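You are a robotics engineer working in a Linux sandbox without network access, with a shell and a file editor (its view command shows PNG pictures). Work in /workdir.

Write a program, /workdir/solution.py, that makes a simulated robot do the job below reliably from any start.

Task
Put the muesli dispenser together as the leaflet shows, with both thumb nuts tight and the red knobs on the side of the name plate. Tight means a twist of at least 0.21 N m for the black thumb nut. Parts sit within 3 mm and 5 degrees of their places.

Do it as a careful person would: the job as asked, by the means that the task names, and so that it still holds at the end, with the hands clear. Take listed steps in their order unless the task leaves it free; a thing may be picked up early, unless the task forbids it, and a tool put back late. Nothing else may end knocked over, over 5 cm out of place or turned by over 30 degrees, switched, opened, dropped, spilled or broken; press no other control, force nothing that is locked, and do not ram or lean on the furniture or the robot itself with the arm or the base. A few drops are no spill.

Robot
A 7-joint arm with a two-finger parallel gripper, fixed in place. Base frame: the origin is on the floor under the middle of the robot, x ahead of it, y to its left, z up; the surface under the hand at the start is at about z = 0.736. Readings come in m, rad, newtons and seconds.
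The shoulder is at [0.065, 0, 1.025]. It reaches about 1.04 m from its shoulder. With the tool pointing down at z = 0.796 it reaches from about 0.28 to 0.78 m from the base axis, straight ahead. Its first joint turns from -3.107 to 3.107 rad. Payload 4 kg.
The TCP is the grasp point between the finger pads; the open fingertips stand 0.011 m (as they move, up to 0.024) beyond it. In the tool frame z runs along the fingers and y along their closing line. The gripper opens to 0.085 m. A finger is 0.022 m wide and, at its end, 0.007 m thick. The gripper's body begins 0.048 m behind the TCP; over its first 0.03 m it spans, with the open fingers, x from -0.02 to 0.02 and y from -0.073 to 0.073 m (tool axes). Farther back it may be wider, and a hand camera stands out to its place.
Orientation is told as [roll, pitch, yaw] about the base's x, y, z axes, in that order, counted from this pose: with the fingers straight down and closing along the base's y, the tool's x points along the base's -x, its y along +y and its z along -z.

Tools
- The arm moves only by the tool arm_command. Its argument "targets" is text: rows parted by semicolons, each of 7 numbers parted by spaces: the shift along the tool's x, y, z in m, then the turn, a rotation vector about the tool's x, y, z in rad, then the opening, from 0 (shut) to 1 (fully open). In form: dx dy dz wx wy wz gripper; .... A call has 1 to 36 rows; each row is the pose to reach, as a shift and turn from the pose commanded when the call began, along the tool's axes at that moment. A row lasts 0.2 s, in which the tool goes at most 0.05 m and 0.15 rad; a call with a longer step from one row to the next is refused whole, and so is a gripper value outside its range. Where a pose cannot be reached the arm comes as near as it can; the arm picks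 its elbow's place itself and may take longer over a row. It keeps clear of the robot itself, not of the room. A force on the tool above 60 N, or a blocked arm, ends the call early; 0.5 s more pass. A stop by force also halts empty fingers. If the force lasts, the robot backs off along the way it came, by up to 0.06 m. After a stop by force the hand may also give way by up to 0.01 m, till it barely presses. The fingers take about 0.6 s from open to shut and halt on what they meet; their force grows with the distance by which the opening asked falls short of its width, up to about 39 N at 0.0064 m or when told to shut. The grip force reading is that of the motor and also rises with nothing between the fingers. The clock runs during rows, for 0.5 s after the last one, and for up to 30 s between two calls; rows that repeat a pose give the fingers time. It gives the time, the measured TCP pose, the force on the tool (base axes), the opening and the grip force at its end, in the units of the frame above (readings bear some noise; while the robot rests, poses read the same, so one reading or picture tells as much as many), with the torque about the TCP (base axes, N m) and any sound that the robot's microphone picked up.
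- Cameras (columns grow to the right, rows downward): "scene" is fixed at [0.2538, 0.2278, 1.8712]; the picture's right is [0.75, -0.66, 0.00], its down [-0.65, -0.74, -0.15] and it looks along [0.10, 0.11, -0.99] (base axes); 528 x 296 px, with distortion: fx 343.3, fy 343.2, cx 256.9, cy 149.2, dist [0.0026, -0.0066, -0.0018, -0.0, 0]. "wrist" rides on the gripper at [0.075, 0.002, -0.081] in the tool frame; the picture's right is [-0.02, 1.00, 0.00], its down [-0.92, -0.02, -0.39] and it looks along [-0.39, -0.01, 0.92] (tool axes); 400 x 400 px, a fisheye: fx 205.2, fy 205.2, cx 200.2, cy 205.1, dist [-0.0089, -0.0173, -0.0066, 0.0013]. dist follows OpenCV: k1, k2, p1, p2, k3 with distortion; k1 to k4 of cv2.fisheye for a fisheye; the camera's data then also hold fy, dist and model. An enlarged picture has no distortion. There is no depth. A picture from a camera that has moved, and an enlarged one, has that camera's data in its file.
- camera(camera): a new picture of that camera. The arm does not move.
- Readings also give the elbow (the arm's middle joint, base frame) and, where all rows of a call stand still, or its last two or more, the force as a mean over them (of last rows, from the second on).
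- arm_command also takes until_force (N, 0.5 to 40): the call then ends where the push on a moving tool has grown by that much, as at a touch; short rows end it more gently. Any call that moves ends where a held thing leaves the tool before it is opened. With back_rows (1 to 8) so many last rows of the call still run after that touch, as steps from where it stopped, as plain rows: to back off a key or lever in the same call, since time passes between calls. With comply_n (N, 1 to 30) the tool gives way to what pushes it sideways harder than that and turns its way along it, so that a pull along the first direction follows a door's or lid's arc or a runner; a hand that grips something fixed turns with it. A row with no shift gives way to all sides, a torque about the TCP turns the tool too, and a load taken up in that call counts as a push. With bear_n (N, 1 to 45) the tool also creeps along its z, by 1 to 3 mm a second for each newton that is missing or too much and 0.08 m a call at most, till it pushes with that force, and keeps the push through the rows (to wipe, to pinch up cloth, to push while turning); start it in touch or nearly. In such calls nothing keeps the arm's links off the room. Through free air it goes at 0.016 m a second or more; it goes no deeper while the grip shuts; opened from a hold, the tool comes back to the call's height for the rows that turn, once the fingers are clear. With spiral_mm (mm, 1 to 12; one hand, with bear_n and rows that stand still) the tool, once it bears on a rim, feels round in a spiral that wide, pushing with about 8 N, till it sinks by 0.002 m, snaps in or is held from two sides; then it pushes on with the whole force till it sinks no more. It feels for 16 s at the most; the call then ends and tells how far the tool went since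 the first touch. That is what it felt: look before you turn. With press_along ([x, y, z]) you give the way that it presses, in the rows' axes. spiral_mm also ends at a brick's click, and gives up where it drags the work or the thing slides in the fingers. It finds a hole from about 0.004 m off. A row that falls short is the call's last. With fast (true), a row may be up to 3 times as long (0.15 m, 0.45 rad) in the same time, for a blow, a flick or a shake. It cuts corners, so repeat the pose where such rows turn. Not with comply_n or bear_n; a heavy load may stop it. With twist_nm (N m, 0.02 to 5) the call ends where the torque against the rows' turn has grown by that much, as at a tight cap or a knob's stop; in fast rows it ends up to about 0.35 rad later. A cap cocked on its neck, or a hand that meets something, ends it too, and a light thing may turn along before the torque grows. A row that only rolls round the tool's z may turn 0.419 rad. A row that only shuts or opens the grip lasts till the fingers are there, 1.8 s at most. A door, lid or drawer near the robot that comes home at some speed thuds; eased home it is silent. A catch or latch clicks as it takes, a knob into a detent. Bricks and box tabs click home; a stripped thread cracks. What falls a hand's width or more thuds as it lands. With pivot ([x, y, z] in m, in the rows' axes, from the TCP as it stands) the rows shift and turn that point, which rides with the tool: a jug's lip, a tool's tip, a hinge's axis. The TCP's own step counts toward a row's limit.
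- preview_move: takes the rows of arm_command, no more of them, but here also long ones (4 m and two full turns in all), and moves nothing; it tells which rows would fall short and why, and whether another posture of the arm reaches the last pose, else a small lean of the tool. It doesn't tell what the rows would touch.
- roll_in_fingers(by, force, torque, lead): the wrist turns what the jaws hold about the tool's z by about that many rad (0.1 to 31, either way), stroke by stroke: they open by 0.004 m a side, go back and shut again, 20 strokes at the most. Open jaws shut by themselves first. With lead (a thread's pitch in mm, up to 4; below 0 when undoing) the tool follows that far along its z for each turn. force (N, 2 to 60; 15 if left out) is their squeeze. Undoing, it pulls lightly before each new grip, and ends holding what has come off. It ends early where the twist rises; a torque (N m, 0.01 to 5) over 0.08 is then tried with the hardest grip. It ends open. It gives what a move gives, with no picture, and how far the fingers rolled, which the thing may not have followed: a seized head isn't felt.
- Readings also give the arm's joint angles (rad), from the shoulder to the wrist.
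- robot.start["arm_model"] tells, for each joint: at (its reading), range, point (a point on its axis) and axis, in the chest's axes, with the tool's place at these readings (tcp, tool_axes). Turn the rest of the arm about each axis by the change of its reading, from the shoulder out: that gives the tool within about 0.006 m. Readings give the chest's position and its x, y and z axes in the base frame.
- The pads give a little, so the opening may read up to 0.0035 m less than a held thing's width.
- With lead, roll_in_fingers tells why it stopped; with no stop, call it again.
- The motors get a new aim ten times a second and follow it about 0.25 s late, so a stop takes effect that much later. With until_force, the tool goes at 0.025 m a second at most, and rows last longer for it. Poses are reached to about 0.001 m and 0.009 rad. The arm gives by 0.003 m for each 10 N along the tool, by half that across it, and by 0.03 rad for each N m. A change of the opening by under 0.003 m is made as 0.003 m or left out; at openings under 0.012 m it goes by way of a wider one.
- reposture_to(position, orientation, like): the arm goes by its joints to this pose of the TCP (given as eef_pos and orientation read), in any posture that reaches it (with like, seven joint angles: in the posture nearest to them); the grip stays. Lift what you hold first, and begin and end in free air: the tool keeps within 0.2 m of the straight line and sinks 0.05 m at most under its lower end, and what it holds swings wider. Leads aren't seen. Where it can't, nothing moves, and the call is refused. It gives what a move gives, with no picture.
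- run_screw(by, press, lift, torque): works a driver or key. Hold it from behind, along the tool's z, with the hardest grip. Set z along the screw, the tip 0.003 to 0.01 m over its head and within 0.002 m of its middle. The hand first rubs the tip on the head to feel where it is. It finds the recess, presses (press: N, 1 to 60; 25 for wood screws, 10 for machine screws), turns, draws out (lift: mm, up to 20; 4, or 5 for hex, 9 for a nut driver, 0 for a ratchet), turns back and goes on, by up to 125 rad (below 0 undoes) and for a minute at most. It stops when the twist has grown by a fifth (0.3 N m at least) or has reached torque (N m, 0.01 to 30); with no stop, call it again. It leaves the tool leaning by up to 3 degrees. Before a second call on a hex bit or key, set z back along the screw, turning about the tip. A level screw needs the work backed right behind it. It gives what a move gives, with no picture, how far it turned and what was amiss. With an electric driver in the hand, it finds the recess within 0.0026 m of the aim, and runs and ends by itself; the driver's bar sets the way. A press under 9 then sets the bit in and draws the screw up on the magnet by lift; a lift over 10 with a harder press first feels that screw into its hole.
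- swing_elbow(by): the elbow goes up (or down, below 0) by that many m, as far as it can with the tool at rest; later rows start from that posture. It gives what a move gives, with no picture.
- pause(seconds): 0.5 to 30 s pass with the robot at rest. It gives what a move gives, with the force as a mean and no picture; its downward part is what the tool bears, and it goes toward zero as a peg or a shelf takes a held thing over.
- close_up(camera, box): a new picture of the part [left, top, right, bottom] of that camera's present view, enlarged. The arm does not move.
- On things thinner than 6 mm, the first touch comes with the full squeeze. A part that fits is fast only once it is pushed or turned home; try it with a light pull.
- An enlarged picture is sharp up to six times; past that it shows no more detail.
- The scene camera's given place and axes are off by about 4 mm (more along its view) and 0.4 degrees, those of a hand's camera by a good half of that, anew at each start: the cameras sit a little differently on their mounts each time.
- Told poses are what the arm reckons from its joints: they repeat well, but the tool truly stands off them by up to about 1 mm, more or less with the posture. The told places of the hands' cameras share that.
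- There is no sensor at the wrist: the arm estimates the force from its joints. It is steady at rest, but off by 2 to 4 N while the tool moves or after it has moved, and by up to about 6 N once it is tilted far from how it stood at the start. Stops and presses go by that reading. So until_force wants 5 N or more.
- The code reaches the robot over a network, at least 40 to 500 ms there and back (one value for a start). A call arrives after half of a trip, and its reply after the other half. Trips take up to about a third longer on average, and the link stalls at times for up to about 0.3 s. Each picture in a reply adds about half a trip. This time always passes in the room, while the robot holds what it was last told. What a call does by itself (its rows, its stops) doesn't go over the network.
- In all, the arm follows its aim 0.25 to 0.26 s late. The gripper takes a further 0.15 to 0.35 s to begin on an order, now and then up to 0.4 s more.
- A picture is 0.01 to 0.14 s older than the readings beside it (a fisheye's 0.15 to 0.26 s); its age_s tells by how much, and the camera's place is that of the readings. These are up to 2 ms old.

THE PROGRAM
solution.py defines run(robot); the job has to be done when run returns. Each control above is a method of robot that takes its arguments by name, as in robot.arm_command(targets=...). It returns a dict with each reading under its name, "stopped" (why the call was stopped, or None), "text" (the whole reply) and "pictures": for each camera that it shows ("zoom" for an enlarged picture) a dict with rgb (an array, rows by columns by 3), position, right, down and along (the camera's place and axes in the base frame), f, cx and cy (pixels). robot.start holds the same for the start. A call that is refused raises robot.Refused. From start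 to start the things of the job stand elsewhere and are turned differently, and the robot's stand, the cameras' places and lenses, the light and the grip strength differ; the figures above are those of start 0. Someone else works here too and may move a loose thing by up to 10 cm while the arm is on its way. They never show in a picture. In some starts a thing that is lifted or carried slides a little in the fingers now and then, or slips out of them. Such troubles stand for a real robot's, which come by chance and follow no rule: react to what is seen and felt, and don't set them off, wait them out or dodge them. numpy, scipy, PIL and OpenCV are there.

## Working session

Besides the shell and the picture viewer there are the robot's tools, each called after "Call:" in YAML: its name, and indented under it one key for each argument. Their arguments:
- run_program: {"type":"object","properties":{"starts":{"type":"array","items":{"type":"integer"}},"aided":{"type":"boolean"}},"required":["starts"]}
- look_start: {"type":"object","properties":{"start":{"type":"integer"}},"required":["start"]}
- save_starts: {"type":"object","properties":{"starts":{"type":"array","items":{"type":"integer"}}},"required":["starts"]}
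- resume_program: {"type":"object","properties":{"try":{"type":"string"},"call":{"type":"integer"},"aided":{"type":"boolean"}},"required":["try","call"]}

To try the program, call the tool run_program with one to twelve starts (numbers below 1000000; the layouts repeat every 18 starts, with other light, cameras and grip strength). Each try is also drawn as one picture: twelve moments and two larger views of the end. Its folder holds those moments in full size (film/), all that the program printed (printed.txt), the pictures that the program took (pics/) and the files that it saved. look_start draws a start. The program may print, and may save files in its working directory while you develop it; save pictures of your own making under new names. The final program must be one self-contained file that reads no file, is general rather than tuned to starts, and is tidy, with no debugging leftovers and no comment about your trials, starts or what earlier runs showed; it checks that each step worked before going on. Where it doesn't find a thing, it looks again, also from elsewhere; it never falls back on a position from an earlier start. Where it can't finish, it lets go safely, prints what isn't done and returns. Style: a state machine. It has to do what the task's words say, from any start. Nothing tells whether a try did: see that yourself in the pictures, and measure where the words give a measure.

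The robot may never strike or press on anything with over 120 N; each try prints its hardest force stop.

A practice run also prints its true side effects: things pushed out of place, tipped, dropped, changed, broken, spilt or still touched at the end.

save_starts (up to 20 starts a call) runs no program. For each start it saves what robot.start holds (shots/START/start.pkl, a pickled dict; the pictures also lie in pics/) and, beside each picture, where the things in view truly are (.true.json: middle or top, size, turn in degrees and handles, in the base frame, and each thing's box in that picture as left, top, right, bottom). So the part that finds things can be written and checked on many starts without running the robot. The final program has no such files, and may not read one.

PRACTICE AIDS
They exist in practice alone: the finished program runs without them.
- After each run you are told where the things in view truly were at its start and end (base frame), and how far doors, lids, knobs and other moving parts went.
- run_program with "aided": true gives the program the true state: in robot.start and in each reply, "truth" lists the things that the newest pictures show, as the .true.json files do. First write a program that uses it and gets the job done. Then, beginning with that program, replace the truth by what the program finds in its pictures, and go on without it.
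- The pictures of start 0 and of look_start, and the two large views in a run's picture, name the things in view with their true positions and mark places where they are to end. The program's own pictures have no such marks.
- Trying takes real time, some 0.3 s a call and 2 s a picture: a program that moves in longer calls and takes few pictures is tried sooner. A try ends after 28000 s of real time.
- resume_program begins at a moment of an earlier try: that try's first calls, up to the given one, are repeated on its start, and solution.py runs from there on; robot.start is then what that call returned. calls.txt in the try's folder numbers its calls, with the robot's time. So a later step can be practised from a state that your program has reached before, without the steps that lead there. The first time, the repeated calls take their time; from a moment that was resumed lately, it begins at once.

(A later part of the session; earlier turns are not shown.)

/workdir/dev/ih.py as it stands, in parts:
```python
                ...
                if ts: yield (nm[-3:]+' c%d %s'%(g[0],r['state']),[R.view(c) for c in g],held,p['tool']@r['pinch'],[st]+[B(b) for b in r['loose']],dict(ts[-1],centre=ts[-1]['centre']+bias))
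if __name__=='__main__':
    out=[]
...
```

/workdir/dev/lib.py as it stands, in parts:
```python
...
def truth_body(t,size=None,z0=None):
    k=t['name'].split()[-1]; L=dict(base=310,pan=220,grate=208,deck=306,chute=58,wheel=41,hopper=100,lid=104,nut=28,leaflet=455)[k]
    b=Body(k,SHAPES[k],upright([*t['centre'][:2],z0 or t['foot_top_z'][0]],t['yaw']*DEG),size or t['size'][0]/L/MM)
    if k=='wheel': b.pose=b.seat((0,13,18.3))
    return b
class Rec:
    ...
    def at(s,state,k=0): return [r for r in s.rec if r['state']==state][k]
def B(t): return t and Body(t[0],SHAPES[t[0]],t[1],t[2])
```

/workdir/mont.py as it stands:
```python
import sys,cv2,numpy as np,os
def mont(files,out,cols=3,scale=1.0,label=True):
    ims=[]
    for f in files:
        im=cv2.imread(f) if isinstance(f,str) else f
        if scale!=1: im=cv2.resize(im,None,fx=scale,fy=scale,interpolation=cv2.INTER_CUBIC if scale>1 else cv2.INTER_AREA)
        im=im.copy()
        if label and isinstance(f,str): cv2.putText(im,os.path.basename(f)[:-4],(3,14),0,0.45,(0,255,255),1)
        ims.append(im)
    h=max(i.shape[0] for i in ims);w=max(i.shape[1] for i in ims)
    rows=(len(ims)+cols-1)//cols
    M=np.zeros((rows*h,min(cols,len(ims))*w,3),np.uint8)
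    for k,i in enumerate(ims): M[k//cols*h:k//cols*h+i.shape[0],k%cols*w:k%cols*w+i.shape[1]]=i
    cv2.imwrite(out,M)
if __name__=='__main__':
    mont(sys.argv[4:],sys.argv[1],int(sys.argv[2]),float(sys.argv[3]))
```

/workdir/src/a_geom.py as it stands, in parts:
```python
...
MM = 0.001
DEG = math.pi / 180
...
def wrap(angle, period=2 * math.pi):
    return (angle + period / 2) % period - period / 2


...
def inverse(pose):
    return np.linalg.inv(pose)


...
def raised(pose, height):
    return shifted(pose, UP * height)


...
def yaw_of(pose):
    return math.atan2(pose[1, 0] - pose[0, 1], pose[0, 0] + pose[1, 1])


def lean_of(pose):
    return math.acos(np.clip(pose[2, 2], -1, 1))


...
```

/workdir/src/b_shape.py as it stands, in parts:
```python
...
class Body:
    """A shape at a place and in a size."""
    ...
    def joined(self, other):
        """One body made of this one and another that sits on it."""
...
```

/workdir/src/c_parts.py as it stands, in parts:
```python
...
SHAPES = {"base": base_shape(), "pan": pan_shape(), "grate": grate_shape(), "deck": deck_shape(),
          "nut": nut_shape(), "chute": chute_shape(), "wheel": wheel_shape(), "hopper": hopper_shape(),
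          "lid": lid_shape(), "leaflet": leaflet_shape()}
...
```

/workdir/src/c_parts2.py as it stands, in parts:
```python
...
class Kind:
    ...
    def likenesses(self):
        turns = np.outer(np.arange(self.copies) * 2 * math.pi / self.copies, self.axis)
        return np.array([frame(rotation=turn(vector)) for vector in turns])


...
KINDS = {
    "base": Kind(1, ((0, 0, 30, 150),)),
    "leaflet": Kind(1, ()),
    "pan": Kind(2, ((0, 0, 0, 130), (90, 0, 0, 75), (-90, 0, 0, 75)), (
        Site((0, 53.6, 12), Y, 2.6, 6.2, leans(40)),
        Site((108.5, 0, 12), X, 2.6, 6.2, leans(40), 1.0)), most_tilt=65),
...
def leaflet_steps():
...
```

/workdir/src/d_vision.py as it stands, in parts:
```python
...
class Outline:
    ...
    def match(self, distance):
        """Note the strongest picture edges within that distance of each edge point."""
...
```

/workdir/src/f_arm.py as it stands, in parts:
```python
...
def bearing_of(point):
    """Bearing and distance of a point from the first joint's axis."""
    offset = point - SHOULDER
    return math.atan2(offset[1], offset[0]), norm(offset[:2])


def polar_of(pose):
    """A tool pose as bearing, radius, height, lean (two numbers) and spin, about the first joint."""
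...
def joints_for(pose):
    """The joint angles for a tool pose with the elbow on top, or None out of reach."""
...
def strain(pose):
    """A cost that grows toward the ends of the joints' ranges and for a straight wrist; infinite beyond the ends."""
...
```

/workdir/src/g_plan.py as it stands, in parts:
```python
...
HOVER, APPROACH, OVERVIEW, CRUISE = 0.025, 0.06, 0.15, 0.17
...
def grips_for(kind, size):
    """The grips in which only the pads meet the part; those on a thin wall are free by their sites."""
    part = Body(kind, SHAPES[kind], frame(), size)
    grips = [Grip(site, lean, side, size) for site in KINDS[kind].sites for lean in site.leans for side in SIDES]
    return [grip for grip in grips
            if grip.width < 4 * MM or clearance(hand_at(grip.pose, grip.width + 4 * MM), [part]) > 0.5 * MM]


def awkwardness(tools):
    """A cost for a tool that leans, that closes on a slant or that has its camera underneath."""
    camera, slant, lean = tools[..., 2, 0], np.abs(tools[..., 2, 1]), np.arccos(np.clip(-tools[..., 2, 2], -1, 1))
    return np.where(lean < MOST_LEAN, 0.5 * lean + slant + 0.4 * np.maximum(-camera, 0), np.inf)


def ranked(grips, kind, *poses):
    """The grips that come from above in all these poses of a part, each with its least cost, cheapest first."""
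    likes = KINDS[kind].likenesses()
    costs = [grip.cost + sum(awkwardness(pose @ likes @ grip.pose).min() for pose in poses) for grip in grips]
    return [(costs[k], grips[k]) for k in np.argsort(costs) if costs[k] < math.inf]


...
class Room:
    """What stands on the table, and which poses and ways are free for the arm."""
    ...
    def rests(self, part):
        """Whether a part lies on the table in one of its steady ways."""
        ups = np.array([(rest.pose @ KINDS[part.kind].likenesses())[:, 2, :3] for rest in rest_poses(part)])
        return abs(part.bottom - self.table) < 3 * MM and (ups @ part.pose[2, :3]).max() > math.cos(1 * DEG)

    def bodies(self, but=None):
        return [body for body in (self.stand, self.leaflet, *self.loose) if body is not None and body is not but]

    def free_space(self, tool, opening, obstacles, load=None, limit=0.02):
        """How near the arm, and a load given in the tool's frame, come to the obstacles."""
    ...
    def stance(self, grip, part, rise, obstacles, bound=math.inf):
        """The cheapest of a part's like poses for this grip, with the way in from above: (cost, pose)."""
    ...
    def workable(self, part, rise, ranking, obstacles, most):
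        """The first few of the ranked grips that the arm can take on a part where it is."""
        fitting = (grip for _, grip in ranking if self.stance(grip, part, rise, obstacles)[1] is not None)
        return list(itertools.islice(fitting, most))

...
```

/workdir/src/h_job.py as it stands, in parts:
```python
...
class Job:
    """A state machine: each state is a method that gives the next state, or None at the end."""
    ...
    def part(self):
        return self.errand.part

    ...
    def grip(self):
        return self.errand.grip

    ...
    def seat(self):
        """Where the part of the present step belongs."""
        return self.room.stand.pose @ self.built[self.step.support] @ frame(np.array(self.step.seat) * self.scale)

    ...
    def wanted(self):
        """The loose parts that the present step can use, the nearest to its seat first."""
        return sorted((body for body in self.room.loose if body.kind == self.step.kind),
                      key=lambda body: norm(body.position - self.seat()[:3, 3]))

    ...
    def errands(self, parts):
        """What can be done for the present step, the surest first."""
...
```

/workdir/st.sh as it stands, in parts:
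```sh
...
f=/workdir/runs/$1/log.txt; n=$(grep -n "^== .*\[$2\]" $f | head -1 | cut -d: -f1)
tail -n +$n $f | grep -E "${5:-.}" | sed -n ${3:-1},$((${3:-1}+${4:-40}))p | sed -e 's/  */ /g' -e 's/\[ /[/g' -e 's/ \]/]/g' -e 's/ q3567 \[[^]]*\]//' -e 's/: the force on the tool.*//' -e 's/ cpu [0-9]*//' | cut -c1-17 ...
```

```bash
cd /workdir && sed -n '300,540p' runs/017_start122/log.txt | grep -vE "== (choose|review|plan)" | sed -e 's/  */ /g' -e 's/\[ /[/g' -e 's/ \]/]/g' -e 's/ F \[[^]]*\] Tz [-0-9.]*//' -e 's/ cpu [0-9]*//' | cut -c1-150 | awk 'NR<48 || NR>128' | cut -c1-170 | head -130
```

```text
 c271 t461 arm_ [542. 18. 791.3] w25.2 g19 q3567 [-0. -0. 0.7 -0.] 
 fit_load54 nut 0.98/168 moved [0. 0.4 0.1] [-0.5 -0. -0.] true [-0.8 -0. -0.9] tilt 1/0.3 yaw -14.1 
 c274 t464 arm_ 8 [542.5 18.1 766.1] w25.2 g20 q3567 [-0. 0. 0.7 -0.] 
 c275 t466 arm_ 8 [542.8 17.3 761.8] w25.2 g20 q3567 [-0. 0. 0.7 -0.] 
 c276 t468 arm_ [542.6 17.4 760.8] w43.2 g0 q3567 [-0. 0. 0.7 -0.] 
 c277 t470 arm_ [542.7 18.1 810.9] w43.2 g0 q3567 [-0. 0. 0.8 -0.] 
== approach [left nut] call 277
 grip nut cost 0.00 w 25.3 polar [2. 483. 762. 0. 0. -2.] ASIDE
 c278 t474 arm_ [543.1 17.5 912.7] w43.2 g0 q3567 [-0. 0. 1. -0.] 
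 c279 t475 arm_ [543.1 17.5 912.8] w43.2 g0 q3567 [-0. 0. 1. -0.] 
 fit_part55 nut 0.69/308 moved [-0.4 -0.2 -0.] [-0. 0. 0.9] true [-0.4 -0.9 -0.6] tilt 0/0.0 yaw -13.1 
 c282 t479 arm_ [542.1 17.5 822.1] w43.2 g0 q3567 [-0. 0. 0.8 -0.] 
 fit_part56 nut 0.70/608 moved [0.1 -0. -0.] [-0. 0. -0.2] true [-0.4 -0.8 -0.7] tilt 0/0.0 yaw -13.3 
== grasp [left nut] call 284
 c285 t484 arm_ 10 [542.2 17.5 762.2] w43.2 g0 q3567 [-0. 0. 0.6 -0.] 
 c286 t486 arm_ [542.4 17.7 762.3] w25.2 g20 q3567 [-0. 0. 0.6 -0.] 
== lift [left nut] call 286
 c287 t488 arm_ [542.2 18.4 822.7] w25.2 g20 q3567 [-0. 0. 0.8 -0.] 
 fit_load57 nut 0.98/166 moved [0.1 0.3 0.1] [-0.5 0. -0.] true [-0.1 -0.6 -0.4] tilt 0/0.5 yaw -13.4 
== set_down [left nut] call 289
 c290 t490 arm_ [543. 17.7 792.3] w25.2 g20 q3567 [-0. -0. 0.7 -0.] 
 fit_load58 nut 0.97/166 moved [0. 0.3 0.] [-0.6 0. -0.] true [0.3 -0.3 -0.4] tilt 0/0.5 yaw -13.9 
 c293 t494 arm_ 8 [541.8 16.7 764.9] w25.2 g20 q3567 [-0. -0. 0.7 -0.] 
 c294 t495 arm_ 8 [542.5 16.8 762.2] w25.2 g20 q3567 [-0. -0. 0.7 -0.] 
 c295 t497 arm_ [542.4 17. 761.1] w43.2 g0 q3567 [-0. -0. 0.7 -0.] 
 c296 t499 arm_ [542.3 16.2 811.2] w43.2 g0 q3567 [-0. -0. 0.8 -0.] 
== approach [left nut] call 296
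 grip nut cost 0.00 w 25.3 polar [2. 483. 762. 0. 0. -2.] ASIDE
 c297 t503 arm_ [542.5 17.7 911.8] w43.2 g0 q3567 [-0. 0. 1. -0.] 
 c298 t504 arm_ [542.6 17.7 911.9] w43.2 g0 q3567 [-0. 0. 1. -0.] 
 fit_part59 nut 0.69/310 moved [-0.3 -0.3 -0.] [-0. 0. -0.3] true [-0.2 -0.8 -0.6] tilt 0/0.0 yaw -13.3 
 c301 t508 arm_ [542.7 17.8 822.2] w43.2 g0 q3567 [-0. 0. 0.8 -0.] 
 fit_part60 nut 0.71/608 moved [0.1 0.1 0.1] [-0. -0. 0.] true [-0.3 -0.8 -0.6] tilt 0/0.0 yaw -13.3 
== grasp [left nut] call 303
 c304 t513 arm_ 10 [542.4 17.8 762.7] w43.2 g0 q3567 [-0. -0. 0.6 -0.] 
 c305 t515 arm_ [542.4 17.8 762.7] w25.2 g20 q3567 [-0. -0. 0.6 -0.] 
== lift [left nut] call 305
 c306 t517 arm_ [542.3 18.2 823.1] w25.2 g20 q3567 [-0. -0. 0.8 -0.] 
 fit_load61 nut 0.97/166 moved [0. 0.4 -0.1] [-0.5 0. -0.] true [-0.6 0.3 -0.4] tilt 0/0.6 yaw -13.4 
== set_down [left nut] call 308
 c309 t520 arm_ [542.5 17.7 792.7] w25.2 g20 q3567 [-0. 0. 0.7 -0.] 
 fit_load62 nut 0.98/166 moved [0. 0.4 -0.1] [-0.5 0. -0.] true [-0.6 -0.4 -0.6] tilt 0/0.2 yaw -13.0 
 c312 t523 arm_ 8 [542.4 17.2 767.] w25.2 g20 q3567 [-0. -0. 0.7 -0.] 
 c313 t524 arm_ 8 [542.8 16.8 762.7] w25.2 g20 q3567 [-0. 0. 0.7 -0.] 
 c314 t526 arm_ [542.7 16.8 761.8] w43.2 g0 q3567 [-0. 0. 0.7 -0.] 
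 c315 t529 arm_ [543.3 16. 811.9] w43.2 g0 q3567 [-0. -0. 0.8 -0.] 
== approach [left nut] call 315
 c392 t650 arm_ [542.6 18. 912.1] w43.2 g0 q3567 [-0. 0. 1. -0.] 
 c393 t651 arm_ [542.7 17.9 912.3] w43.2 g0 q3567 [-0. 0. 1. -0.] 
 fit_part79 nut 0.67/310 moved [-0.2 -0.5 -0.] [-0. 0. -0.2] true [-0. -0.8 -0.6] tilt 0/0.0 yaw -14.2 
 c396 t655 arm_ [542.8 17.8 822.6] w43.2 g0 q3567 [-0. -0. 0.8 -0.] 
 fit_part80 nut 0.71/612 moved [0.2 0.1 0.] [-0. -0. 6.4] true [-0.1 -0.6 -0.6] tilt 0/0.0 yaw 12.2 
== grasp [left nut] call 398
 c399 t660 arm_ 10 [542.4 17.5 761.4] w43.2 g0 q3567 [0. -0. 0.6 -0.1] 
 c400 t662 arm_ [542.6 17.5 761.8] w25.5 g19 q3567 [0. -0. 0.6 -0.1] 
== lift [left nut] call 400
 c401 t665 arm_ [543. 17.3 821.8] w25.5 g20 q3567 [0. -0. 0.8 -0.1] 
 fit_load81 nut 0.98/166 moved [0.1 0. 0.1] [-0.5 0.1 0.] true [-0.9 0.4 0.3] tilt 0/0.3 yaw 12.1 
== set_down [left nut] call 403
 c404 t667 arm_ [541.7 17.8 790.9] w0.0 g16 q3567 [-0. -0. 0.7 -0.] STOP in row 5: the held thing left the tool; the commanded pose is now the measure
!! TROUBLE set_down left nut stopped in row 5: the held thing left the tool; the commanded pose is now the measured one
== finish [left nut] call 404
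## SKIP left nut
## NEWPLACE nut [503. 31. 748.] yaw -123.0 tilt 90 call 405
 c405 t669 arm_ [541.7 17.8 791.] w43.5 g0 q3567 [-0. -0. 0.7 -0.] 
 c406 t673 arm_ 15 [542.1 16.9 851.5] w43.5 g0 q3567 [-0. -0. 0.9 -0.] 
!! TROUBLE plan right nut there is no way to take the right nut
== recover [right nut] call 406
 c407 t677 arm_ 15 [542. 16.9 911.3] w43.5 g0 q3567 [-0. -0. 1. -0.] 
== look_about [right nut] call 407
 c408 t682 arm_ [436.4 492.7 1125.6] w43.5 g0 q3567 [-0.3 0.2 1.5 -0.1] 
 c410 t684 arm_ [381.3 530.3 1126.] w43.5 g0 q3567 [-0.3 0.2 1.5 -0.1] 
 c412 t686 arm_ [321.2 562.5 1126.7] w43.5 g0 q3567 [-0.3 0.2 1.5 -0.1] 
== find_parts [right nut] call 413
 found nut [492.1 604.9 748.6] lean 90 share 0.87
 find82 nut 0.87/39 moved [5. 0. -2.1] [-0. -2.2 0.] true [-10.9 573.9 0.6] tilt 90/90.0 yaw -13.2 
== approach [right nut] call 413
 grip nut cost 0.20 w 25.3 polar [55. 724. 762. -9. -44. -11.] ASIDE
 c414 t692 arm_ [477. 591.4 912.4] w43.5 g0 q3567 [0.2 0.8 0.1 -1.1] 
 c415 t693 arm_ [477.1 591.4 912.6] w43.5 g0 q3567 [0.2 0.8 0.1 -1.1] 
 fit_part83 nut 0.59/344 moved [-0.2 0.9 1.4] [7. 1.4 -0.] true [-12.2 577.1 0.6] tilt 90/82.9 yaw 7.1 LOOSE
 c418 t698 arm_ [466.9 603.2 819.] w43.5 g0 q3567 [0.9 0.6 -0.3 -1.4] 
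 fit_part84 nut 0.35/470 moved [-3.4 14.5 0.1] [1. 0.2 -0.3] true [-11.4 579.1 -14.] tilt 90/81.8 yaw 6.8 LOOSE
!! TROUBLE approach right nut the nut is not where it was
== recover [right nut] call 420
 c421 t703 arm_ 15 [459.8 609.7 877.7] w43.5 g0 q3567 [0.8 0.7 -0.1 -1.3] 
 c422 t708 swin 0.3 [459.6 610. 878.2] w43.5 g0 q3567 [0.3 -1.1 -0.3 0.8] EXTRA {'out of reach, approached as far as the arm can': 'row 1'}
== look_about [right nut] call 422
 c423 t712 arm_ [489.3 448.3 1126.3] w43.5 g0 q3567 [-0.9 -2.6 -1.5 2.9] 
 c425 t715 arm_ [418.5 506.1 1125.9] w43.5 g0 q3567 [-0.9 -2.5 -1.6 2.9] 
 c427 t717 arm_ [340.2 553. 1125.8] w43.5 g0 q3567 [-0.9 -2.5 -1.6 2.8] 
== find_parts [right nut] call 428
 found nut [480. 427.8 872.2] lean 86 share 0.85
 find85 nut 0.85/350 moved [-1.4 -2.9 -0.3] [-4.2 3.6 -1.5] true [-23. 396.8 124.2] tilt 90/85.9 yaw 13.8 LOOSE
!! TROUBLE plan right nut there is no way to take the right nut
== recover [right nut] call 428
 c429 t724 arm_ 15 [340. 553.1 1186.2] w43.5 g0 q3567 [-0.9 -2.5 -1.8 2.9] 
 c430 t726 swin 0.3 [340.4 552.9 1186.1] w43.5 g0 q3567 [-0.4 -2.8 -1.7 3.] EXTRA {'out of reach, approached as far as the arm can': 'row 1'}
== look_about [right nut] call 430
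 c431 t729 arm_ [452.4 275. 1126.3] w43.5 g0 q3567 [-1.3 -2.6 -1.4 2.7] 
 c433 t732 arm_ [480.6 428. 1125.5] w43.5 g0 q3567 [-1.2 -2.4 -1.6 2.7] 
 c435 t734 arm_ [327.4 398.1 1124.7] w43.5 g0 q3567 [-1.4 -2.5 -1.4 2.6] 
== find_parts [right nut] call 436
 found nut [461.1 389.1 855.8] lean 93 share 0.75
 find86 nut 0.75/330 moved [1.1 -6.4 -0.2] [3. 5.2 0.5] true [-41.9 358.1 107.8] tilt 90/93.0 yaw -12.2 LOOSE
!! TROUBLE plan right nut there is no way to take the right nut
== recover [right nut] call 436
 c437 t743 arm_ 15 [327.4 397.9 1185.2] w43.5 g0 q3567 [-1.4 -2.5 -1.6 2.7] 
 c438 t745 swin 0.3 [327.5 397.7 1185.] w43.5 g0 q3567 [-0.9 -2.8 -1.5 2.9] EXTRA {'out of reach, approached as far as the arm can': 'row 1'}
== look_about [right nut] call 438
 c439 t747 arm_ [428.2 238.1 1125.8] w43.5 g0 q3567 [-1.5 -2.6 -1.4 2.6] 
 c441 t750 arm_ [461.3 388.7 1125.6] w43.5 g0 q3567 [-1.3 -2.3 -1.5 2.7] 
 c443 t753 arm_ [309.8 361.8 1126.1] w43.5 g0 q3567 [-1.6 -2.5 -1.4 2.6] 
== find_parts [right nut] call 444
 found nut [458.5 382.7 873.3] lean 90 share 0.73
 find87 nut 0.73/460 moved [0.2 -1.3 0.8] [-0.4 -7.8 1.4] true [-44.5 351.7 125.3] tilt 90/89.7 yaw -10.2 LOOSE
!! TROUBLE plan right nut there is no way to take the right nut
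== finish [right nut] call 444
## SKIP right nut
 c445 t761 arm_ 15 [309.7 361.3 1186.2] w43.5 g0 q3567 [-1.6 -2.5 -1.6 2.7] 
== approach [left chute] call 445
 grip chute cost 0.00 w 54.4 polar [80. 656. 818. 0. -0. 31.] 
 c446 t765 arm_ [211. 602.9 1001.8] w43.5 g0 q3567 [-2. -1.5 -2.1 3.1] EXTRA {'out of reach, approached as far as the arm can': 'row 9 (row 9: joint 6
!! TROUBLE approach left chute the arm fell short
== recover [left chute] call 446
 c447 t767 arm_ 15 [209.6 601.2 1016.7] w43.5 g0 q3567 [-2. -1.5 -2. 3.1] EXTRA {'out of reach, approached as far as the arm can': 'row 5 (row 5: join
 c448 t768 swin 0.3 [209.8 601.1 1016.5] w43.5 g0 q3567 [-2. -1.5 -2. 3.1] EXTRA {'out of reach, approached as far as the arm can': 'row 1'}
== look_about [left chute] call 448
 c449 t771 arm_ [243.1 504.3 1125.7] w43.5 g0 q3567 [-1.8 -2. -1.8 2.4] 
 c451 t774 arm_ [170.9 609.8 1125.7] w43.5 g0 q3567 [-1.6 -1.9 -1.8 2.7] 
```

```bash
cd /workdir && python3 mont.py tmp/m.png 1 0.8 runs/017_start122/f083.jpg runs/017_start122/f085.jpg runs/017_start122/f087.jpg; cat src/e_search.py
```

```text
# -------------------------------------------------------------------- search

CELL, LAYER, BINS, CHART_BYTES = 2.5 * MM, 6 * MM, 16, 80e6


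def edge_channels(image):
    """Edge strength by direction: toward lighter, toward redder, and of either sign."""
    light = image.mean(2) + 25
    redness = (image[..., 0] - image[..., 1:].mean(2)) / light
    off = wrap(np.arange(256) * 2 * math.pi / 256 - np.arange(BINS)[:, None] * 2 * math.pi / BINS)
    lobes = np.clip(1.5 - np.abs(off) / (18 * DEG), 0, 1).astype(np.float32)
    either = lobes.reshape(2, BINS // 2, -1).max(0)
    for field, half, directions in ((np.log(light), 0.25, lobes), (redness, 0.1, lobes), (np.log(light), 0.06, either)):
        size, angle = cv2.cartToPolar(*[cv2.Sobel(field, cv2.CV_32F, dx, 1 - dx, scale=0.25) for dx in (1, 0)])
        size, angle = np.maximum(size - 0.03, 0), (angle * 128 / math.pi).astype(int) % 256
        for lobe in directions:
            channel = (lobe[angle] * (255 * size / (size + half))).astype(np.uint8)
            yield cv2.GaussianBlur(cv2.dilate(channel, np.ones((3, 3))), (0, 0), 1.0)


class Sheet:
    """The edges in a view, redrawn as if the camera looked straight down."""

    def __init__(self, view, table):
        self.eye = view.pose[:3, 3]
        self.step = CELL / 2 / (self.eye[2] - table)
        corners = view.rays(np.array([(0, 0), (1, 0), (0, 1), (1, 1)]) * view.limits)
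        corners = np.clip(corners[:, :2] / np.maximum(-corners[:, 2:], 0.1), -1, 1)
        self.low = corners.min(0)
        across = np.stack(np.meshgrid(*[np.arange(a, b + self.step, self.step)
                                        for a, b in zip(self.low, corners.max(0))]), -1)
        pixels = view.project(self.eye + np.dstack([across, -np.ones(across.shape[:2])]))[0]
        sparse = pixels[::4, ::4]
        free = view.first_hits(sparse.reshape(-1, 2), [view.hand])[1].reshape(sparse.shape[:2]) != HAND
        free = cv2.resize(cv2.erode(free.astype(np.uint8), np.ones((5, 5))), pixels.shape[1::-1])
        weight = (free * view.shows(pixels) * np.exp(-(across ** 2).sum(2) / 0.12)).astype(np.float32)
        shrink = functools.partial(cv2.resize, dsize=None, fx=0.7, fy=0.7)
        self.weight, self.channels = shrink(weight), np.array(list(map(shrink, edge_channels(view.colours(pixels)))))
        self.low, self.step = self.low + 0.2 * self.step, self.step / 0.7


class Chart:
    """Edges over a part of the table, gathered from several views for any height."""

    def __init__(self, views, table, middle, radius):
        self.table, self.layers = table, {}
        self.sheets = [Sheet(view, table) for view in views]
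        self.axes = [np.arange(value - radius, value + radius, CELL) for value in middle[:2]]
        self.cells = len(self.axes[1]), len(self.axes[0])

    def layer(self, number, channel):
        """One channel at one height. They are made eight at a time, and the oldest are dropped."""
        key = number, channel // 8
        if key not in self.layers:
            if len(self.layers) * 8 * math.prod(self.cells) > CHART_BYTES:
                del self.layers[next(iter(self.layers))]
            total, weights = np.zeros((8, *self.cells), np.float32), np.full(self.cells, 1e-9, np.float32)
            for sheet in self.sheets:
                drop = max(sheet.eye[2] - self.table - number * LAYER, 0.01)
                x, y = [np.rint(((axis - eye) / drop - low) / sheet.step).astype(int)
                        for axis, eye, low in zip(self.axes, sheet.eye, sheet.low)]
                rows = slice(*np.searchsorted(y, (0, sheet.weight.shape[0])))
                columns = slice(*np.searchsorted(x, (0, sheet.weight.shape[1])))
                weight = sheet.weight[y[rows]][:, x[columns]]
                total[:, rows, columns] += sheet.channels[8 * key[1]:][:8, y[rows]][:, :, x[columns]] * weight
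                weights[rows, columns] += weight
            self.layers[key] = (total / weights).astype(np.uint8)
        self.layers[key] = self.layers.pop(key)
        return self.layers[key][channel % 8]

    def scores(self, points, bins, lighter, redder):
        """For each cell, how well edge points agree with the chart when set off from that cell."""
        signed = (bins + BINS // 2 * (lighter + redder < 0)) % BINS
        channels = np.where(lighter != 0, signed, np.where(redder != 0, BINS + signed, 2 * BINS + bins % (BINS // 2)))
        total, (height, width) = np.zeros(self.cells, np.uint16), self.cells
        for (x, y, z), channel in zip(np.rint(points / (CELL, CELL, LAYER)).astype(int), channels):
            if abs(x) < width and abs(y) < height:
                total[max(-y, 0):height - y, max(-x, 0):width - x] += \
                    self.layer(z, channel)[max(y, 0):height + y, max(x, 0):width + x]
        return total / np.float32(255 * len(points))

    def places(self, body, count, taken=(), yaws=None, heights=(0.0,)):
        """For each height the likeliest places, with their scores, of a body that is given resting at the origin."""
        above = {"rgb": np.zeros((600, 600, 3)), "position": 2 * UP, "right": (1, 0, 0), "down": (0, -1, 0),
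                 "along": -UP, "f": 2000, "cx": 300, "cy": 300}
        outline = Outline(View(above, Lens("above", above), hand_at(frame(9 * UP), 0)), body, [])
        points = body.point(outline.local)
        pick = np.flatnonzero(points[:, 2] < (0.09 if body.kind == "leaflet" else 0.15))
        pick = np.random.default_rng(0).permutation(pick)
        pick = pick[np.argsort(np.arange(len(pick)) / (1 + 2 * np.abs(outline.lighter + outline.redder)[pick]))][:90]
        angles = np.arctan2(-outline.normals[pick, 1], outline.normals[pick, 0])
        found = []
        for height in heights:
            best, best_yaw = np.zeros(self.cells, np.float32), np.zeros(self.cells, np.float32)
            for yaw in yaws_for(body) if yaws is None else yaws:
                bins = np.rint((angles + yaw) * BINS / (2 * math.pi)).astype(int)
                scores = self.scores(carry(upright(UP * height, yaw), points[pick]), bins,
                                     outline.lighter[pick], outline.redder[pick])
                best_yaw[scores > best] = yaw
                best = np.maximum(best, scores)
            for other in taken:
                cells = (other.corners()[:, :2] - (self.axes[0][0], self.axes[1][0])) / CELL
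                cv2.fillConvexPoly(best, cv2.convexHull(cells.astype(np.int32)), 0)
            for _ in range(count):
                row, column = np.unravel_index(best.argmax(), best.shape)
                pose = upright((self.axes[0][column], self.axes[1][row], self.table + height), best_yaw[row, column])
                found.append((float(best[row, column]), body.at(pose @ body.pose)))
                cv2.circle(best, (int(column), int(row)), 4, 0, -1)
        return found


ON_TABLE = (5 * MM, 5 * MM, 0.3 * MM, 0, 0, 0.1, 0)
LOOSE = (5 * MM, 5 * MM, 6 * MM, 0.12, 0.12, 0.12, 0)
SEATED = (1 * MM, 1 * MM, 0.3 * MM, 0.2 * DEG, 0.2 * DEG, 1 * DEG, 0)
SEEN = 0.55


def resting(body, turn_by=(0, 0, 0)):
    """The body after that turn (degrees), lying over the origin."""
    body = body.at(frame(rotation=turn(np.array(turn_by) * DEG)))
    return body.at(shifted(body.pose, (*-body.centre[:2], -body.bottom)))


def rest_poses(body):
    return [resting(body, turn_by) for turn_by in ((0, 0, 0), *KINDS[body.kind].rests)]


def lookalikes(body):
    about = body.seat(body.shape.centre)
    return [body.at(about @ frame(rotation=turn(np.array(turn_by) * DEG)) @ inverse(about) @ body.pose)
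            for turn_by in ((0, 0, 0), *KINDS[body.kind].lookalikes)]


def tilted_poses(body):
    """The body in all the tilts in which it may lean on something."""
    kind, step = KINDS[body.kind], np.clip(1.2 / body.reach, 9, 22.5)
    span = 360 / kind.copies if kind.axis[2] else 360
    return [resting(body, (tilt * math.cos(side), tilt * math.sin(side), 0))
            for tilt in np.arange(step, kind.most_tilt, step)
            for side in np.linspace(0, span * DEG, math.ceil(span * math.sin(tilt * DEG) / step), endpoint=False)]


def nearest_views(views, body, count):
    skin = body.skin()[::5]
    views = [view for view in views if view.shows(view.project(skin)[0]).mean() > 0.25]
    return sorted(views, key=lambda view: norm((view.pose[:3, 3] - body.centre)[:2]))[:count]


def yaws_for(body):
    """Turns about the vertical that are worth telling apart."""
    kind = KINDS[body.kind]
    copies = kind.copies if abs(body.pose[2, :3] @ kind.axis) > 0.99 else 1
    if copies > 4:
        return [0.0]
    return np.arange(0, 2 * math.pi / copies, 2 * CELL / np.linalg.norm(body.corners()[:, :2], axis=1).max())


def best_fits(places, views, others, freedom=ON_TABLE, most=5):
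    """The likeliest free places of a body tried against the views: the fits that hold, with their merits.

    A loose body is one that lies or leans on another.
    """
    gap, widest = (8 * MM, 8 * MM) if freedom == LOOSE else (math.inf, 5 * MM)
    places = (place for place in sorted(places, key=lambda place: -place[0])
              if place[0] > 0.25 and -6 * MM < clearance(place[1], others) < gap)
    fits = []
    for score, body in itertools.islice(places, most):
        chosen = nearest_views(views, body, 4 if body.reach < 0.16 else 6)
        fit = Fit(body, chosen, others, frame(body.centre), freedom, widest, 2 * MM)
        if fit.share > SEEN:
            fits.append((score + fit.share, fit))
    return fits


def best_body(places, views, others, freedom):
    fits = best_fits(places, views, others, freedom, 3)
    return max(fits, key=lambda pair: pair[0])[1].body if fits else None


def share_seen(body, views, others):
    """How much of a body's outline the views show about where it is thought to be."""
    return Fit(body, views, others, body.pose, SEATED, 2.5 * MM, 1.5 * MM).share
```

View /workdir/tmp/m.png

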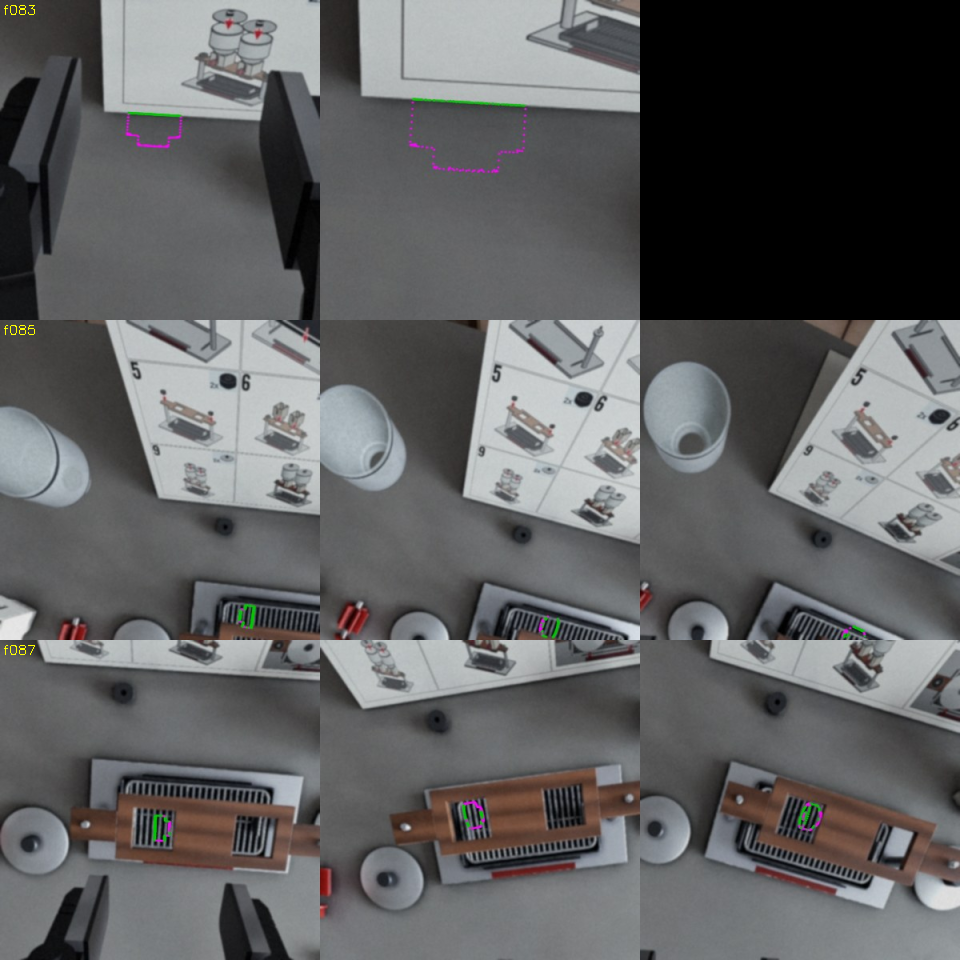

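```bash
cd /workdir && cat > dev/slips.py <<'EOF'
import re,sys,glob
for f in sorted(glob.glob('/workdir/runs/%s_*/log.txt'%sys.argv[1])):
    st=''; z0=t0=None; Ls=open(f).read().split('\n')
    for i,l in enumerate(Ls):
        m=re.match(r'== (\w+) \[(.*?)\]',l)
        if m: st,name=m.groups()
        m=re.match(r'\s+c(\d+) t(\d+) \w+.*?\[\s*([-\d.]+)\s+([-\d.]+)\s+([-\d.]+)',l)
        if m:
            p=[float(x) for x in m.groups()]
            if st=='grasp': p0=p
            if 'left the tool' in l:
                nx=[x for x in Ls[i:i+40] if x.startswith('## NEWPLACE '+name.split()[-1])][:1]
                print(f.split('/')[-2],name,st,re.search(r'row \d+',l).group(),'dt %d dz %.0f dxy %.0f'%(p[1]-p0[1],p[4]-p0[4],((p[2]-p0[2])**2+(p[3]-p0[3])**2)**.5),' '.join(nx[0].split()[3:-2]) if nx else '')
EOF
python3 dev/slips.py '0*'
cat > dev/rp.py <<'EOF'
from lib import *
def job_at(name,step,k=0,state='plan'):
    R=Rec(name); steps=leaflet_steps(); left=len(steps)-[s.name for s in steps].index(step)
    r=[x for x in R.rec if x['state']==state and x['left']==left][k]
    j=Job.__new__(Job); j.room=room=Room(r['table']); room.stand=B(r['stand']); room.leaflet=B(r['leaflet']); room.loose=[B(b) for b in r['loose']]; room.known_top=r['top']
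    j.built=r['built']; j.steps=steps[-left:]; j.mirages=[]; j.focus=r['focus']; j.attempts=0
    for s in steps:
        if s.name in j.built: room.stand=room.stand.joined(Body(s.kind,SHAPES[s.kind],room.stand.pose@j.built[s.name],room.stand.size))
    j.grips={k:grips_for(k,room.stand.size) for k in KINDS}; j.R=R; j.r=r
    return j
def pol(p): return (polar_of(p)/(DEG,MM,MM,DEG,DEG,DEG)).round()
def why(j,part,rise,grips,ob):
    from collections import Counter
    c=Counter()
    for g in grips:
        for pose in part.pose@KINDS[part.kind].likenesses():
            t=pose@g.pose
            if awkwardness(t)==math.inf: continue
            if joints_for(t) is None or joints_for(raised(t,rise)) is None: c['reach']+=1
            elif max(strain(t),strain(raised(t,rise)))==math.inf: c['strain']+=1
            elif j.room.free_space(t,g.gape,[],limit=0.01)<MM: c['table']+=1
            else: c[','.join(sorted({b.kind for b in ob for h in (0,0.03,0.06,0.085) if j.room.free_space(raised(t,h),g.gape,[b],limit=0.01)<MM})) or 'ok']+=1
    return dict(c)
if __name__=='__main__':
    j=job_at(sys.argv[1],sys.argv[2],int(sys.argv[3]) if len(sys.argv)>3 else 0)
    print('seat',bearing_of(j.seat()[:3,3]))
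    for p in j.wanted():
        ob=j.room.bodies(but=p); G=j.grips[p.kind]
        print(p.kind,p.centre,'r %.3f lean %.0f'%(bearing_of(p.centre)[1],lean_of(p.pose)/DEG),'rests',j.room.rests(p),why(j,p,APPROACH,G,ob))
    print('goal',why(j,p.at(j.seat()),j.entry,G,ob),[(round(g.cost,1),pol(j.room.stance(g,p.at(j.seat()),j.entry,ob)[1]@g.pose)[3:]) for g in j.room.workable(p.at(j.seat()),j.entry,ranked(G,p.kind,j.seat()),ob,30)])
    t0=time.time(); e=next(filter(None,j.errands(j.wanted())),None); print(e and (pol(e.part.pose@e.grip.pose),e.spot is not None and (e.spot[:3,3],pol(e.spot@e.grip.pose))),time.time()-t0)
EOF
cd dev; python3 rp.py 017_start122 "left nut" 2; python3 rp.py 017_start115 "right nut" 0
```

```text
010_start2 grate set_down row 5 dt 4 dz 32 dxy 1 
014_start18 pan lift row 6 dt 1 dz 60 dxy 1 [ 89. 459. 745.] yaw -48.0 tilt 0
014_start18 deck bring row 12 dt 6 dz 177 dxy 168 [427. 359. 819.] yaw 171.0 tilt 38
014_start23 pan bring row 19 dt 8 dz 170 dxy 175 [380. 297. 764.] yaw 49.0 tilt 19
015_start108 right nut start_thread row 5 dt 20 dz 149 dxy 566 [700. 383. 749.] yaw -163.0 tilt 90
015_start111 pan align row 6 dt 14 dz 34 dxy 377 [637. 243. 771.] yaw -85.0 tilt 0
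015_start115 grate set_down row 12 dt 46 dz 34 dxy 3 [ 276. -463. 748.] yaw -89.0 tilt 0
016_start108 right lid lift row 6 dt 2 dz 59 dxy 1 [715. 183. 754.] yaw 27.0 tilt 0
016_start108 right lid lift row 7 dt 2 dz 61 dxy 0 [715. 183. 754.] yaw 27.0 tilt 0
016_start108 right lid bring row 19 dt 9 dz 371 dxy 149 [617. 258. 754.] yaw 35.0 tilt 0
016_start111 pan bring row 23 dt 8 dz 137 dxy 376 [656. 239. 777.] yaw -87.0 tilt 0
016_start111 pan lift row 14 dt 3 dz 60 dxy 1 [656. 239. 777.] yaw -87.0 tilt 0
016_start111 right nut lift row 7 dt 2 dz 60 dxy 1 [419. 608. 756.] yaw -108.0 tilt 0
016_start114 right wheel lift row 6 dt 2 dz 54 dxy 0 [502. 196. 985.] yaw -62.0 tilt 0
017_start115 grate bring row 5 dt 4 dz 158 dxy 0 [ 236. -488. 748.] yaw -87.0 tilt 0
017_start115 right chute bring row 9 dt 4 dz 170 dxy 21 [704. -54. 777.] yaw -16.0 tilt 36
017_start122 grate lift row 6 dt 1 dz 56 dxy 1 [509. 256. 937.] yaw 103.0 tilt 17
017_start122 left nut set_down row 5 dt 5 dz 29 dxy 1 [503. 31. 748.] yaw -123.0 tilt 90
seat (0.9115578679358959, 0.5563233946652401)
nut [0.542 0.017 0.743] r 0.483 lean 0 rests True {'reach': 4, 'ok': 386, 'strain': 66}
nut [0.579 0.858 0.749] r 1.003 lean 90 rests True {'reach': 96}
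goal {'reach': 44, 'ok': 378, 'strain': 34} [(0.0, array([ 0.,  0., -9.])), (0.0, array([ 0.,  0., -9.])), (0.0, array([-1., -5., -9.])), (0.0, array([-1., -5., -9.])), (0.0, array([ 1.,  5., -9.])), (0.0, array([ 1.,  5., -9.])), (0.0, array([ -2., -10.,  -9.])), (0.0, array([ -2., -10.,  -9.])), (0.0, array([ -2., -15.,  -9.])), (0.0, array([ -2., -15.,  -9.])), (0.0, array([ 2., 10., -9.])), (0.0, array([ 2., 10., -9.])), (0.0, array([ -3., -20.,  -9.])), (0.0, array([ -3., -20.,  -9.])), (0.0, array([-23.,  -9., -70.])), (0.0, array([-23.,  -9., -70.])), (0.0, array([ 2., 15., -9.])), (0.0, array([ 2., 15., -9.])), (0.0, array([-28., -10., -70.])), (0.0, array([-28., -10., -70.])), (0.0, array([-33., -12., -70.])), (0.0, array([-33., -12., -70.])), (0.0, array([ 3., 20., -9.])), (0.0, array([ 3., 20., -9.])), (0.0, array([-38., -13., -70.])), (0.0, array([-38., -13., -70.])), (0.0, array([ 23.,   9., -68.])), (0.0, array([ 23.,   9., -68.])), (0.0, array([-42., -15., -70.])), (0.0, array([-42., -15., -70.]))]
(array([  2., 483., 762.,   0.,   0.,  -2.]), (array([0.542, 0.017, 0.736]), array([  2., 483., 762.,   0.,   0.,  -2.]))) 0.703160285949707
seat (-0.24754718761904806, 0.45132415921367214)
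nut [ 0.681 -0.526  0.74 ] r 0.814 lean 0 rests True {'leaflet': 26, 'chute,leaflet': 50, 'reach': 372, 'strain': 8}
goal {'reach': 4, 'strain': 52, 'ok': 400} [(0.0, array([ 0., -0.,  4.])), (0.0, array([ 0., -0.,  4.])), (0.0, array([ 0., -5.,  4.])), (0.0, array([ 0., -5.,  4.])), (0.0, array([-0.,  5.,  4.])), (0.0, array([-0.,  5.,  4.])), (0.0, array([  1., -10.,   4.])), (0.0, array([  1., -10.,   4.])), (0.0, array([  1., -15.,   4.])), (0.0, array([  1., -15.,   4.])), (0.0, array([-1., 10.,  4.])), (0.0, array([-1., 10.,  4.])), (0.0, array([18., -8., 65.])), (0.0, array([18., -8., 65.])), (0.0, array([-25.,  -1., -87.])), (0.0, array([-25.,  -1., -87.])), (0.0, array([-1., 15.,  4.])), (0.0, array([-1., 15.,  4.])), (0.0, array([-30.,  -2., -87.])), (0.0, array([-30.,  -2., -87.])), (0.0, array([ 32., -14.,  66.])), (0.0, array([ 32., -14.,  66.])), (0.0, array([-1., 20.,  4.])), (0.0, array([-1., 20.,  4.])), (0.0, array([-40.,  -2., -87.])), (0.0, array([-40.,  -2., -87.])), (0.0, array([-2., 25.,  4.])), (0.0, array([-2., 25.,  4.])), (0.0, array([-45.,  -2., -87.])), (0.0, array([-45.,  -2., -87.]))]
None 1.5200183391571045
```

```bash
cd /workdir/dev && cat > lf.py <<'EOF'
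from lib import *
for n in sorted(glob.glob('/workdir/runs/%s_*/rec.pkl'%sys.argv[1])):
    n=n.split('/')[-2]; R=Rec(n)
    try: r=R.at('choose')
    except IndexError: continue
    b=B(r['leaflet']); T=R.d['truth'].get('leaflet'); t=truth_body(T[0][1],z0=r['table']) if T else None
    s=B(r['stand']); rel=inverse(s.pose)@t.pose
    print(n,b and ((inverse(t.pose)@b.pose)[:3,3].round(3),round(wrap(yaw_of(b.pose)-yaw_of(t.pose))/DEG,1),round(b.size,3),round(t.size,3)),'| rel',rel[:2,3],round(yaw_of(rel)/DEG),T[0][1]['size'],round(s.size,3))
EOF
python3 lf.py '01[4-7]'; grep -n -A22 "^def leaflet_shape" ../src/c_parts.py
```

```text
014_start18 (array([0.001, 0.001, 0.   ]), 0.2, np.float64(0.947), 0.943) | rel [0.048 0.28 ] -10 [0.429, 0.197, 0.271] 0.996
014_start23 (array([0., 0., 0.]), 0.5, np.float64(1.005), 1.0) | rel [-0.03   0.304] 7 [0.455, 0.208, 0.287] 0.946
015_start108 (array([-0.   ,  0.001,  0.   ]), 0.2, np.float64(0.947), 0.943) | rel [0.048 0.28 ] -10 [0.429, 0.197, 0.271] 0.998
015_start109 (array([0.001, 0.01 , 0.   ]), 0.5, np.float64(0.878), 0.855) | rel [0.243 0.157] -77 [0.389, 0.179, 0.246] 0.981
015_start110 (array([-0.001, -0.001, -0.   ]), -0.4, np.float64(0.959), 0.954) | rel [0.01  0.324] 6 [0.434, 0.199, 0.274] 0.957
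015_start111 (array([-0.001,  0.001, -0.   ]), -0.3, np.float64(0.871), 0.866) | rel [-0.122  0.21 ] 28 [0.394, 0.181, 0.249] 0.948
015_start112 (array([0., 0., 0.]), -0.2, np.float64(0.998), 0.993) | rel [0.019 0.329] -1 [0.452, 0.207, 0.286] 0.947
015_start113 (array([-0.001, -0.001,  0.   ]), 0.5, np.float64(1.005), 1.0) | rel [-0.029  0.305] 7 [0.455, 0.208, 0.287] 0.948
015_start114 (array([ 0.001,  0.001, -0.   ]), -0.5, np.float64(0.893), 0.888) | rel [-0.084  0.321] 9 [0.404, 0.185, 0.255] 0.945
015_start115 (array([-0.001,  0.001,  0.   ]), -0.3, np.float64(0.992), 0.987) | rel [ 0.006 -0.31 ] -179 [0.449, 0.206, 0.284] 0.924
016_start108 (array([-0.   ,  0.001,  0.   ]), 0.2, np.float64(0.947), 0.943) | rel [0.048 0.28 ] -10 [0.429, 0.197, 0.271] 0.998
016_start109 (array([ 0.001,  0.009, -0.   ]), 0.5, np.float64(0.878), 0.855) | rel [0.243 0.157] -77 [0.389, 0.179, 0.246] 0.98
016_start110 (array([-0.002, -0.   , -0.   ]), -0.3, np.float64(0.959), 0.954) | rel [0.011 0.324] 6 [0.434, 0.199, 0.274] 0.956
016_start111 (array([-0.001,  0.001, -0.   ]), -0.3, np.float64(0.871), 0.866) | rel [-0.122  0.21 ] 28 [0.394, 0.181, 0.249] 0.948
016_start112 (array([0., 0., 0.]), -0.2, np.float64(0.998), 0.993) | rel [0.019 0.329] -1 [0.452, 0.207, 0.286] 0.947
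016_start114 (array([0.002, 0.007, 0.   ]), -0.7, np.float64(0.898), 0.888) | rel [-0.084  0.321] 9 [0.404, 0.185, 0.255] 0.944
016_start116 (array([-0.002, -0.001, -0.   ]), -0.3, np.float64(0.949), 0.945) | rel [0.022 0.316] -3 [0.43, 0.197, 0.272] 0.929
017_start113 (array([-0.001, -0.001,  0.   ]), 0.5, np.float64(1.005), 1.0) | rel [-0.029  0.305] 7 [0.455, 0.208, 0.287] 0.948
017_start115 (array([-0.001,  0.001,  0.   ]), -0.3, np.float64(0.992), 0.987) | rel [ 0.007 -0.31 ] -179 [0.449, 0.206, 0.284] 0.925
017_start118 (array([ 0.001,  0.008, -0.   ]), 0.3, np.float64(0.879), 0.868) | rel [-0.049  0.322] 0 [0.395, 0.181, 0.25] 0.961
017_start119 (array([ 0.   , -0.001,  0.   ]), 0.4, np.float64(0.954), 0.949) | rel [0.004 0.319] 0 [0.432, 0.198, 0.273] 0.929
017_start120 (array([0.001, 0.001, 0.   ]), -0.3, np.float64(0.95), 0.945) | rel [0.05  0.305] -7 [0.43, 0.197, 0.272] 0.972
017_start121 (array([-0.001,  0.007,  0.   ]), -0.0, np.float64(0.994), 0.98) | rel [-0.047  0.322] 7 [0.446, 0.205, 0.282] 0.991
017_start122 (array([ 0.,  0., -0.]), 0.2, np.float64(0.977), 0.971) | rel [0.006 0.295] 1 [0.442, 0.203, 0.279] 0.938
017_start123 (array([-0.001,  0.001, -0.   ]), 0.5, np.float64(0.954), 0.949) | rel [0.005 0.325] -4 [0.432, 0.198, 0.273] 0.926
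138:def leaflet_shape():
139-    """A board that leans back toward +y, taken as solid down to the table."""
140-    shape = Shape(12)
141-    profile = [(-104, 0), (-104, 4), (61, 287), (66, 284), (104, 0)]
142-    shape.solid(np.array([(x, y, z) for x in (-227, 227) for y, z in profile], float), WHITE)
143-    shape.edge([(-227, -104, 4), (227, -104, 4), (227, 61, 287), (-227, 61, 287)], closed=True, always=True)
144-    return shape
145-
146-
147-SHAPES = {"base": base_shape(), "pan": pan_shape(), "grate": grate_shape(), "deck": deck_shape(),
148-          "nut": nut_shape(), "chute": chute_shape(), "wheel": wheel_shape(), "hopper": hopper_shape(),
149-          "lid": lid_shape(), "leaflet": leaflet_shape()}
150-
151-
152-# ------------------------------------------------------------ the hand's form
153-
154-FULL_OPENING = 0.0853
155-HAND_SHAPES = {}
156-
157-
158-def fingertip(opening):
159-    """How far the fingertips stand beyond the TCP: the linkage carries them out as it shuts."""
160-    return math.sqrt(0.0575 ** 2 - (0.037 - (FULL_OPENING - opening) / 2) ** 2) - 0.033
```

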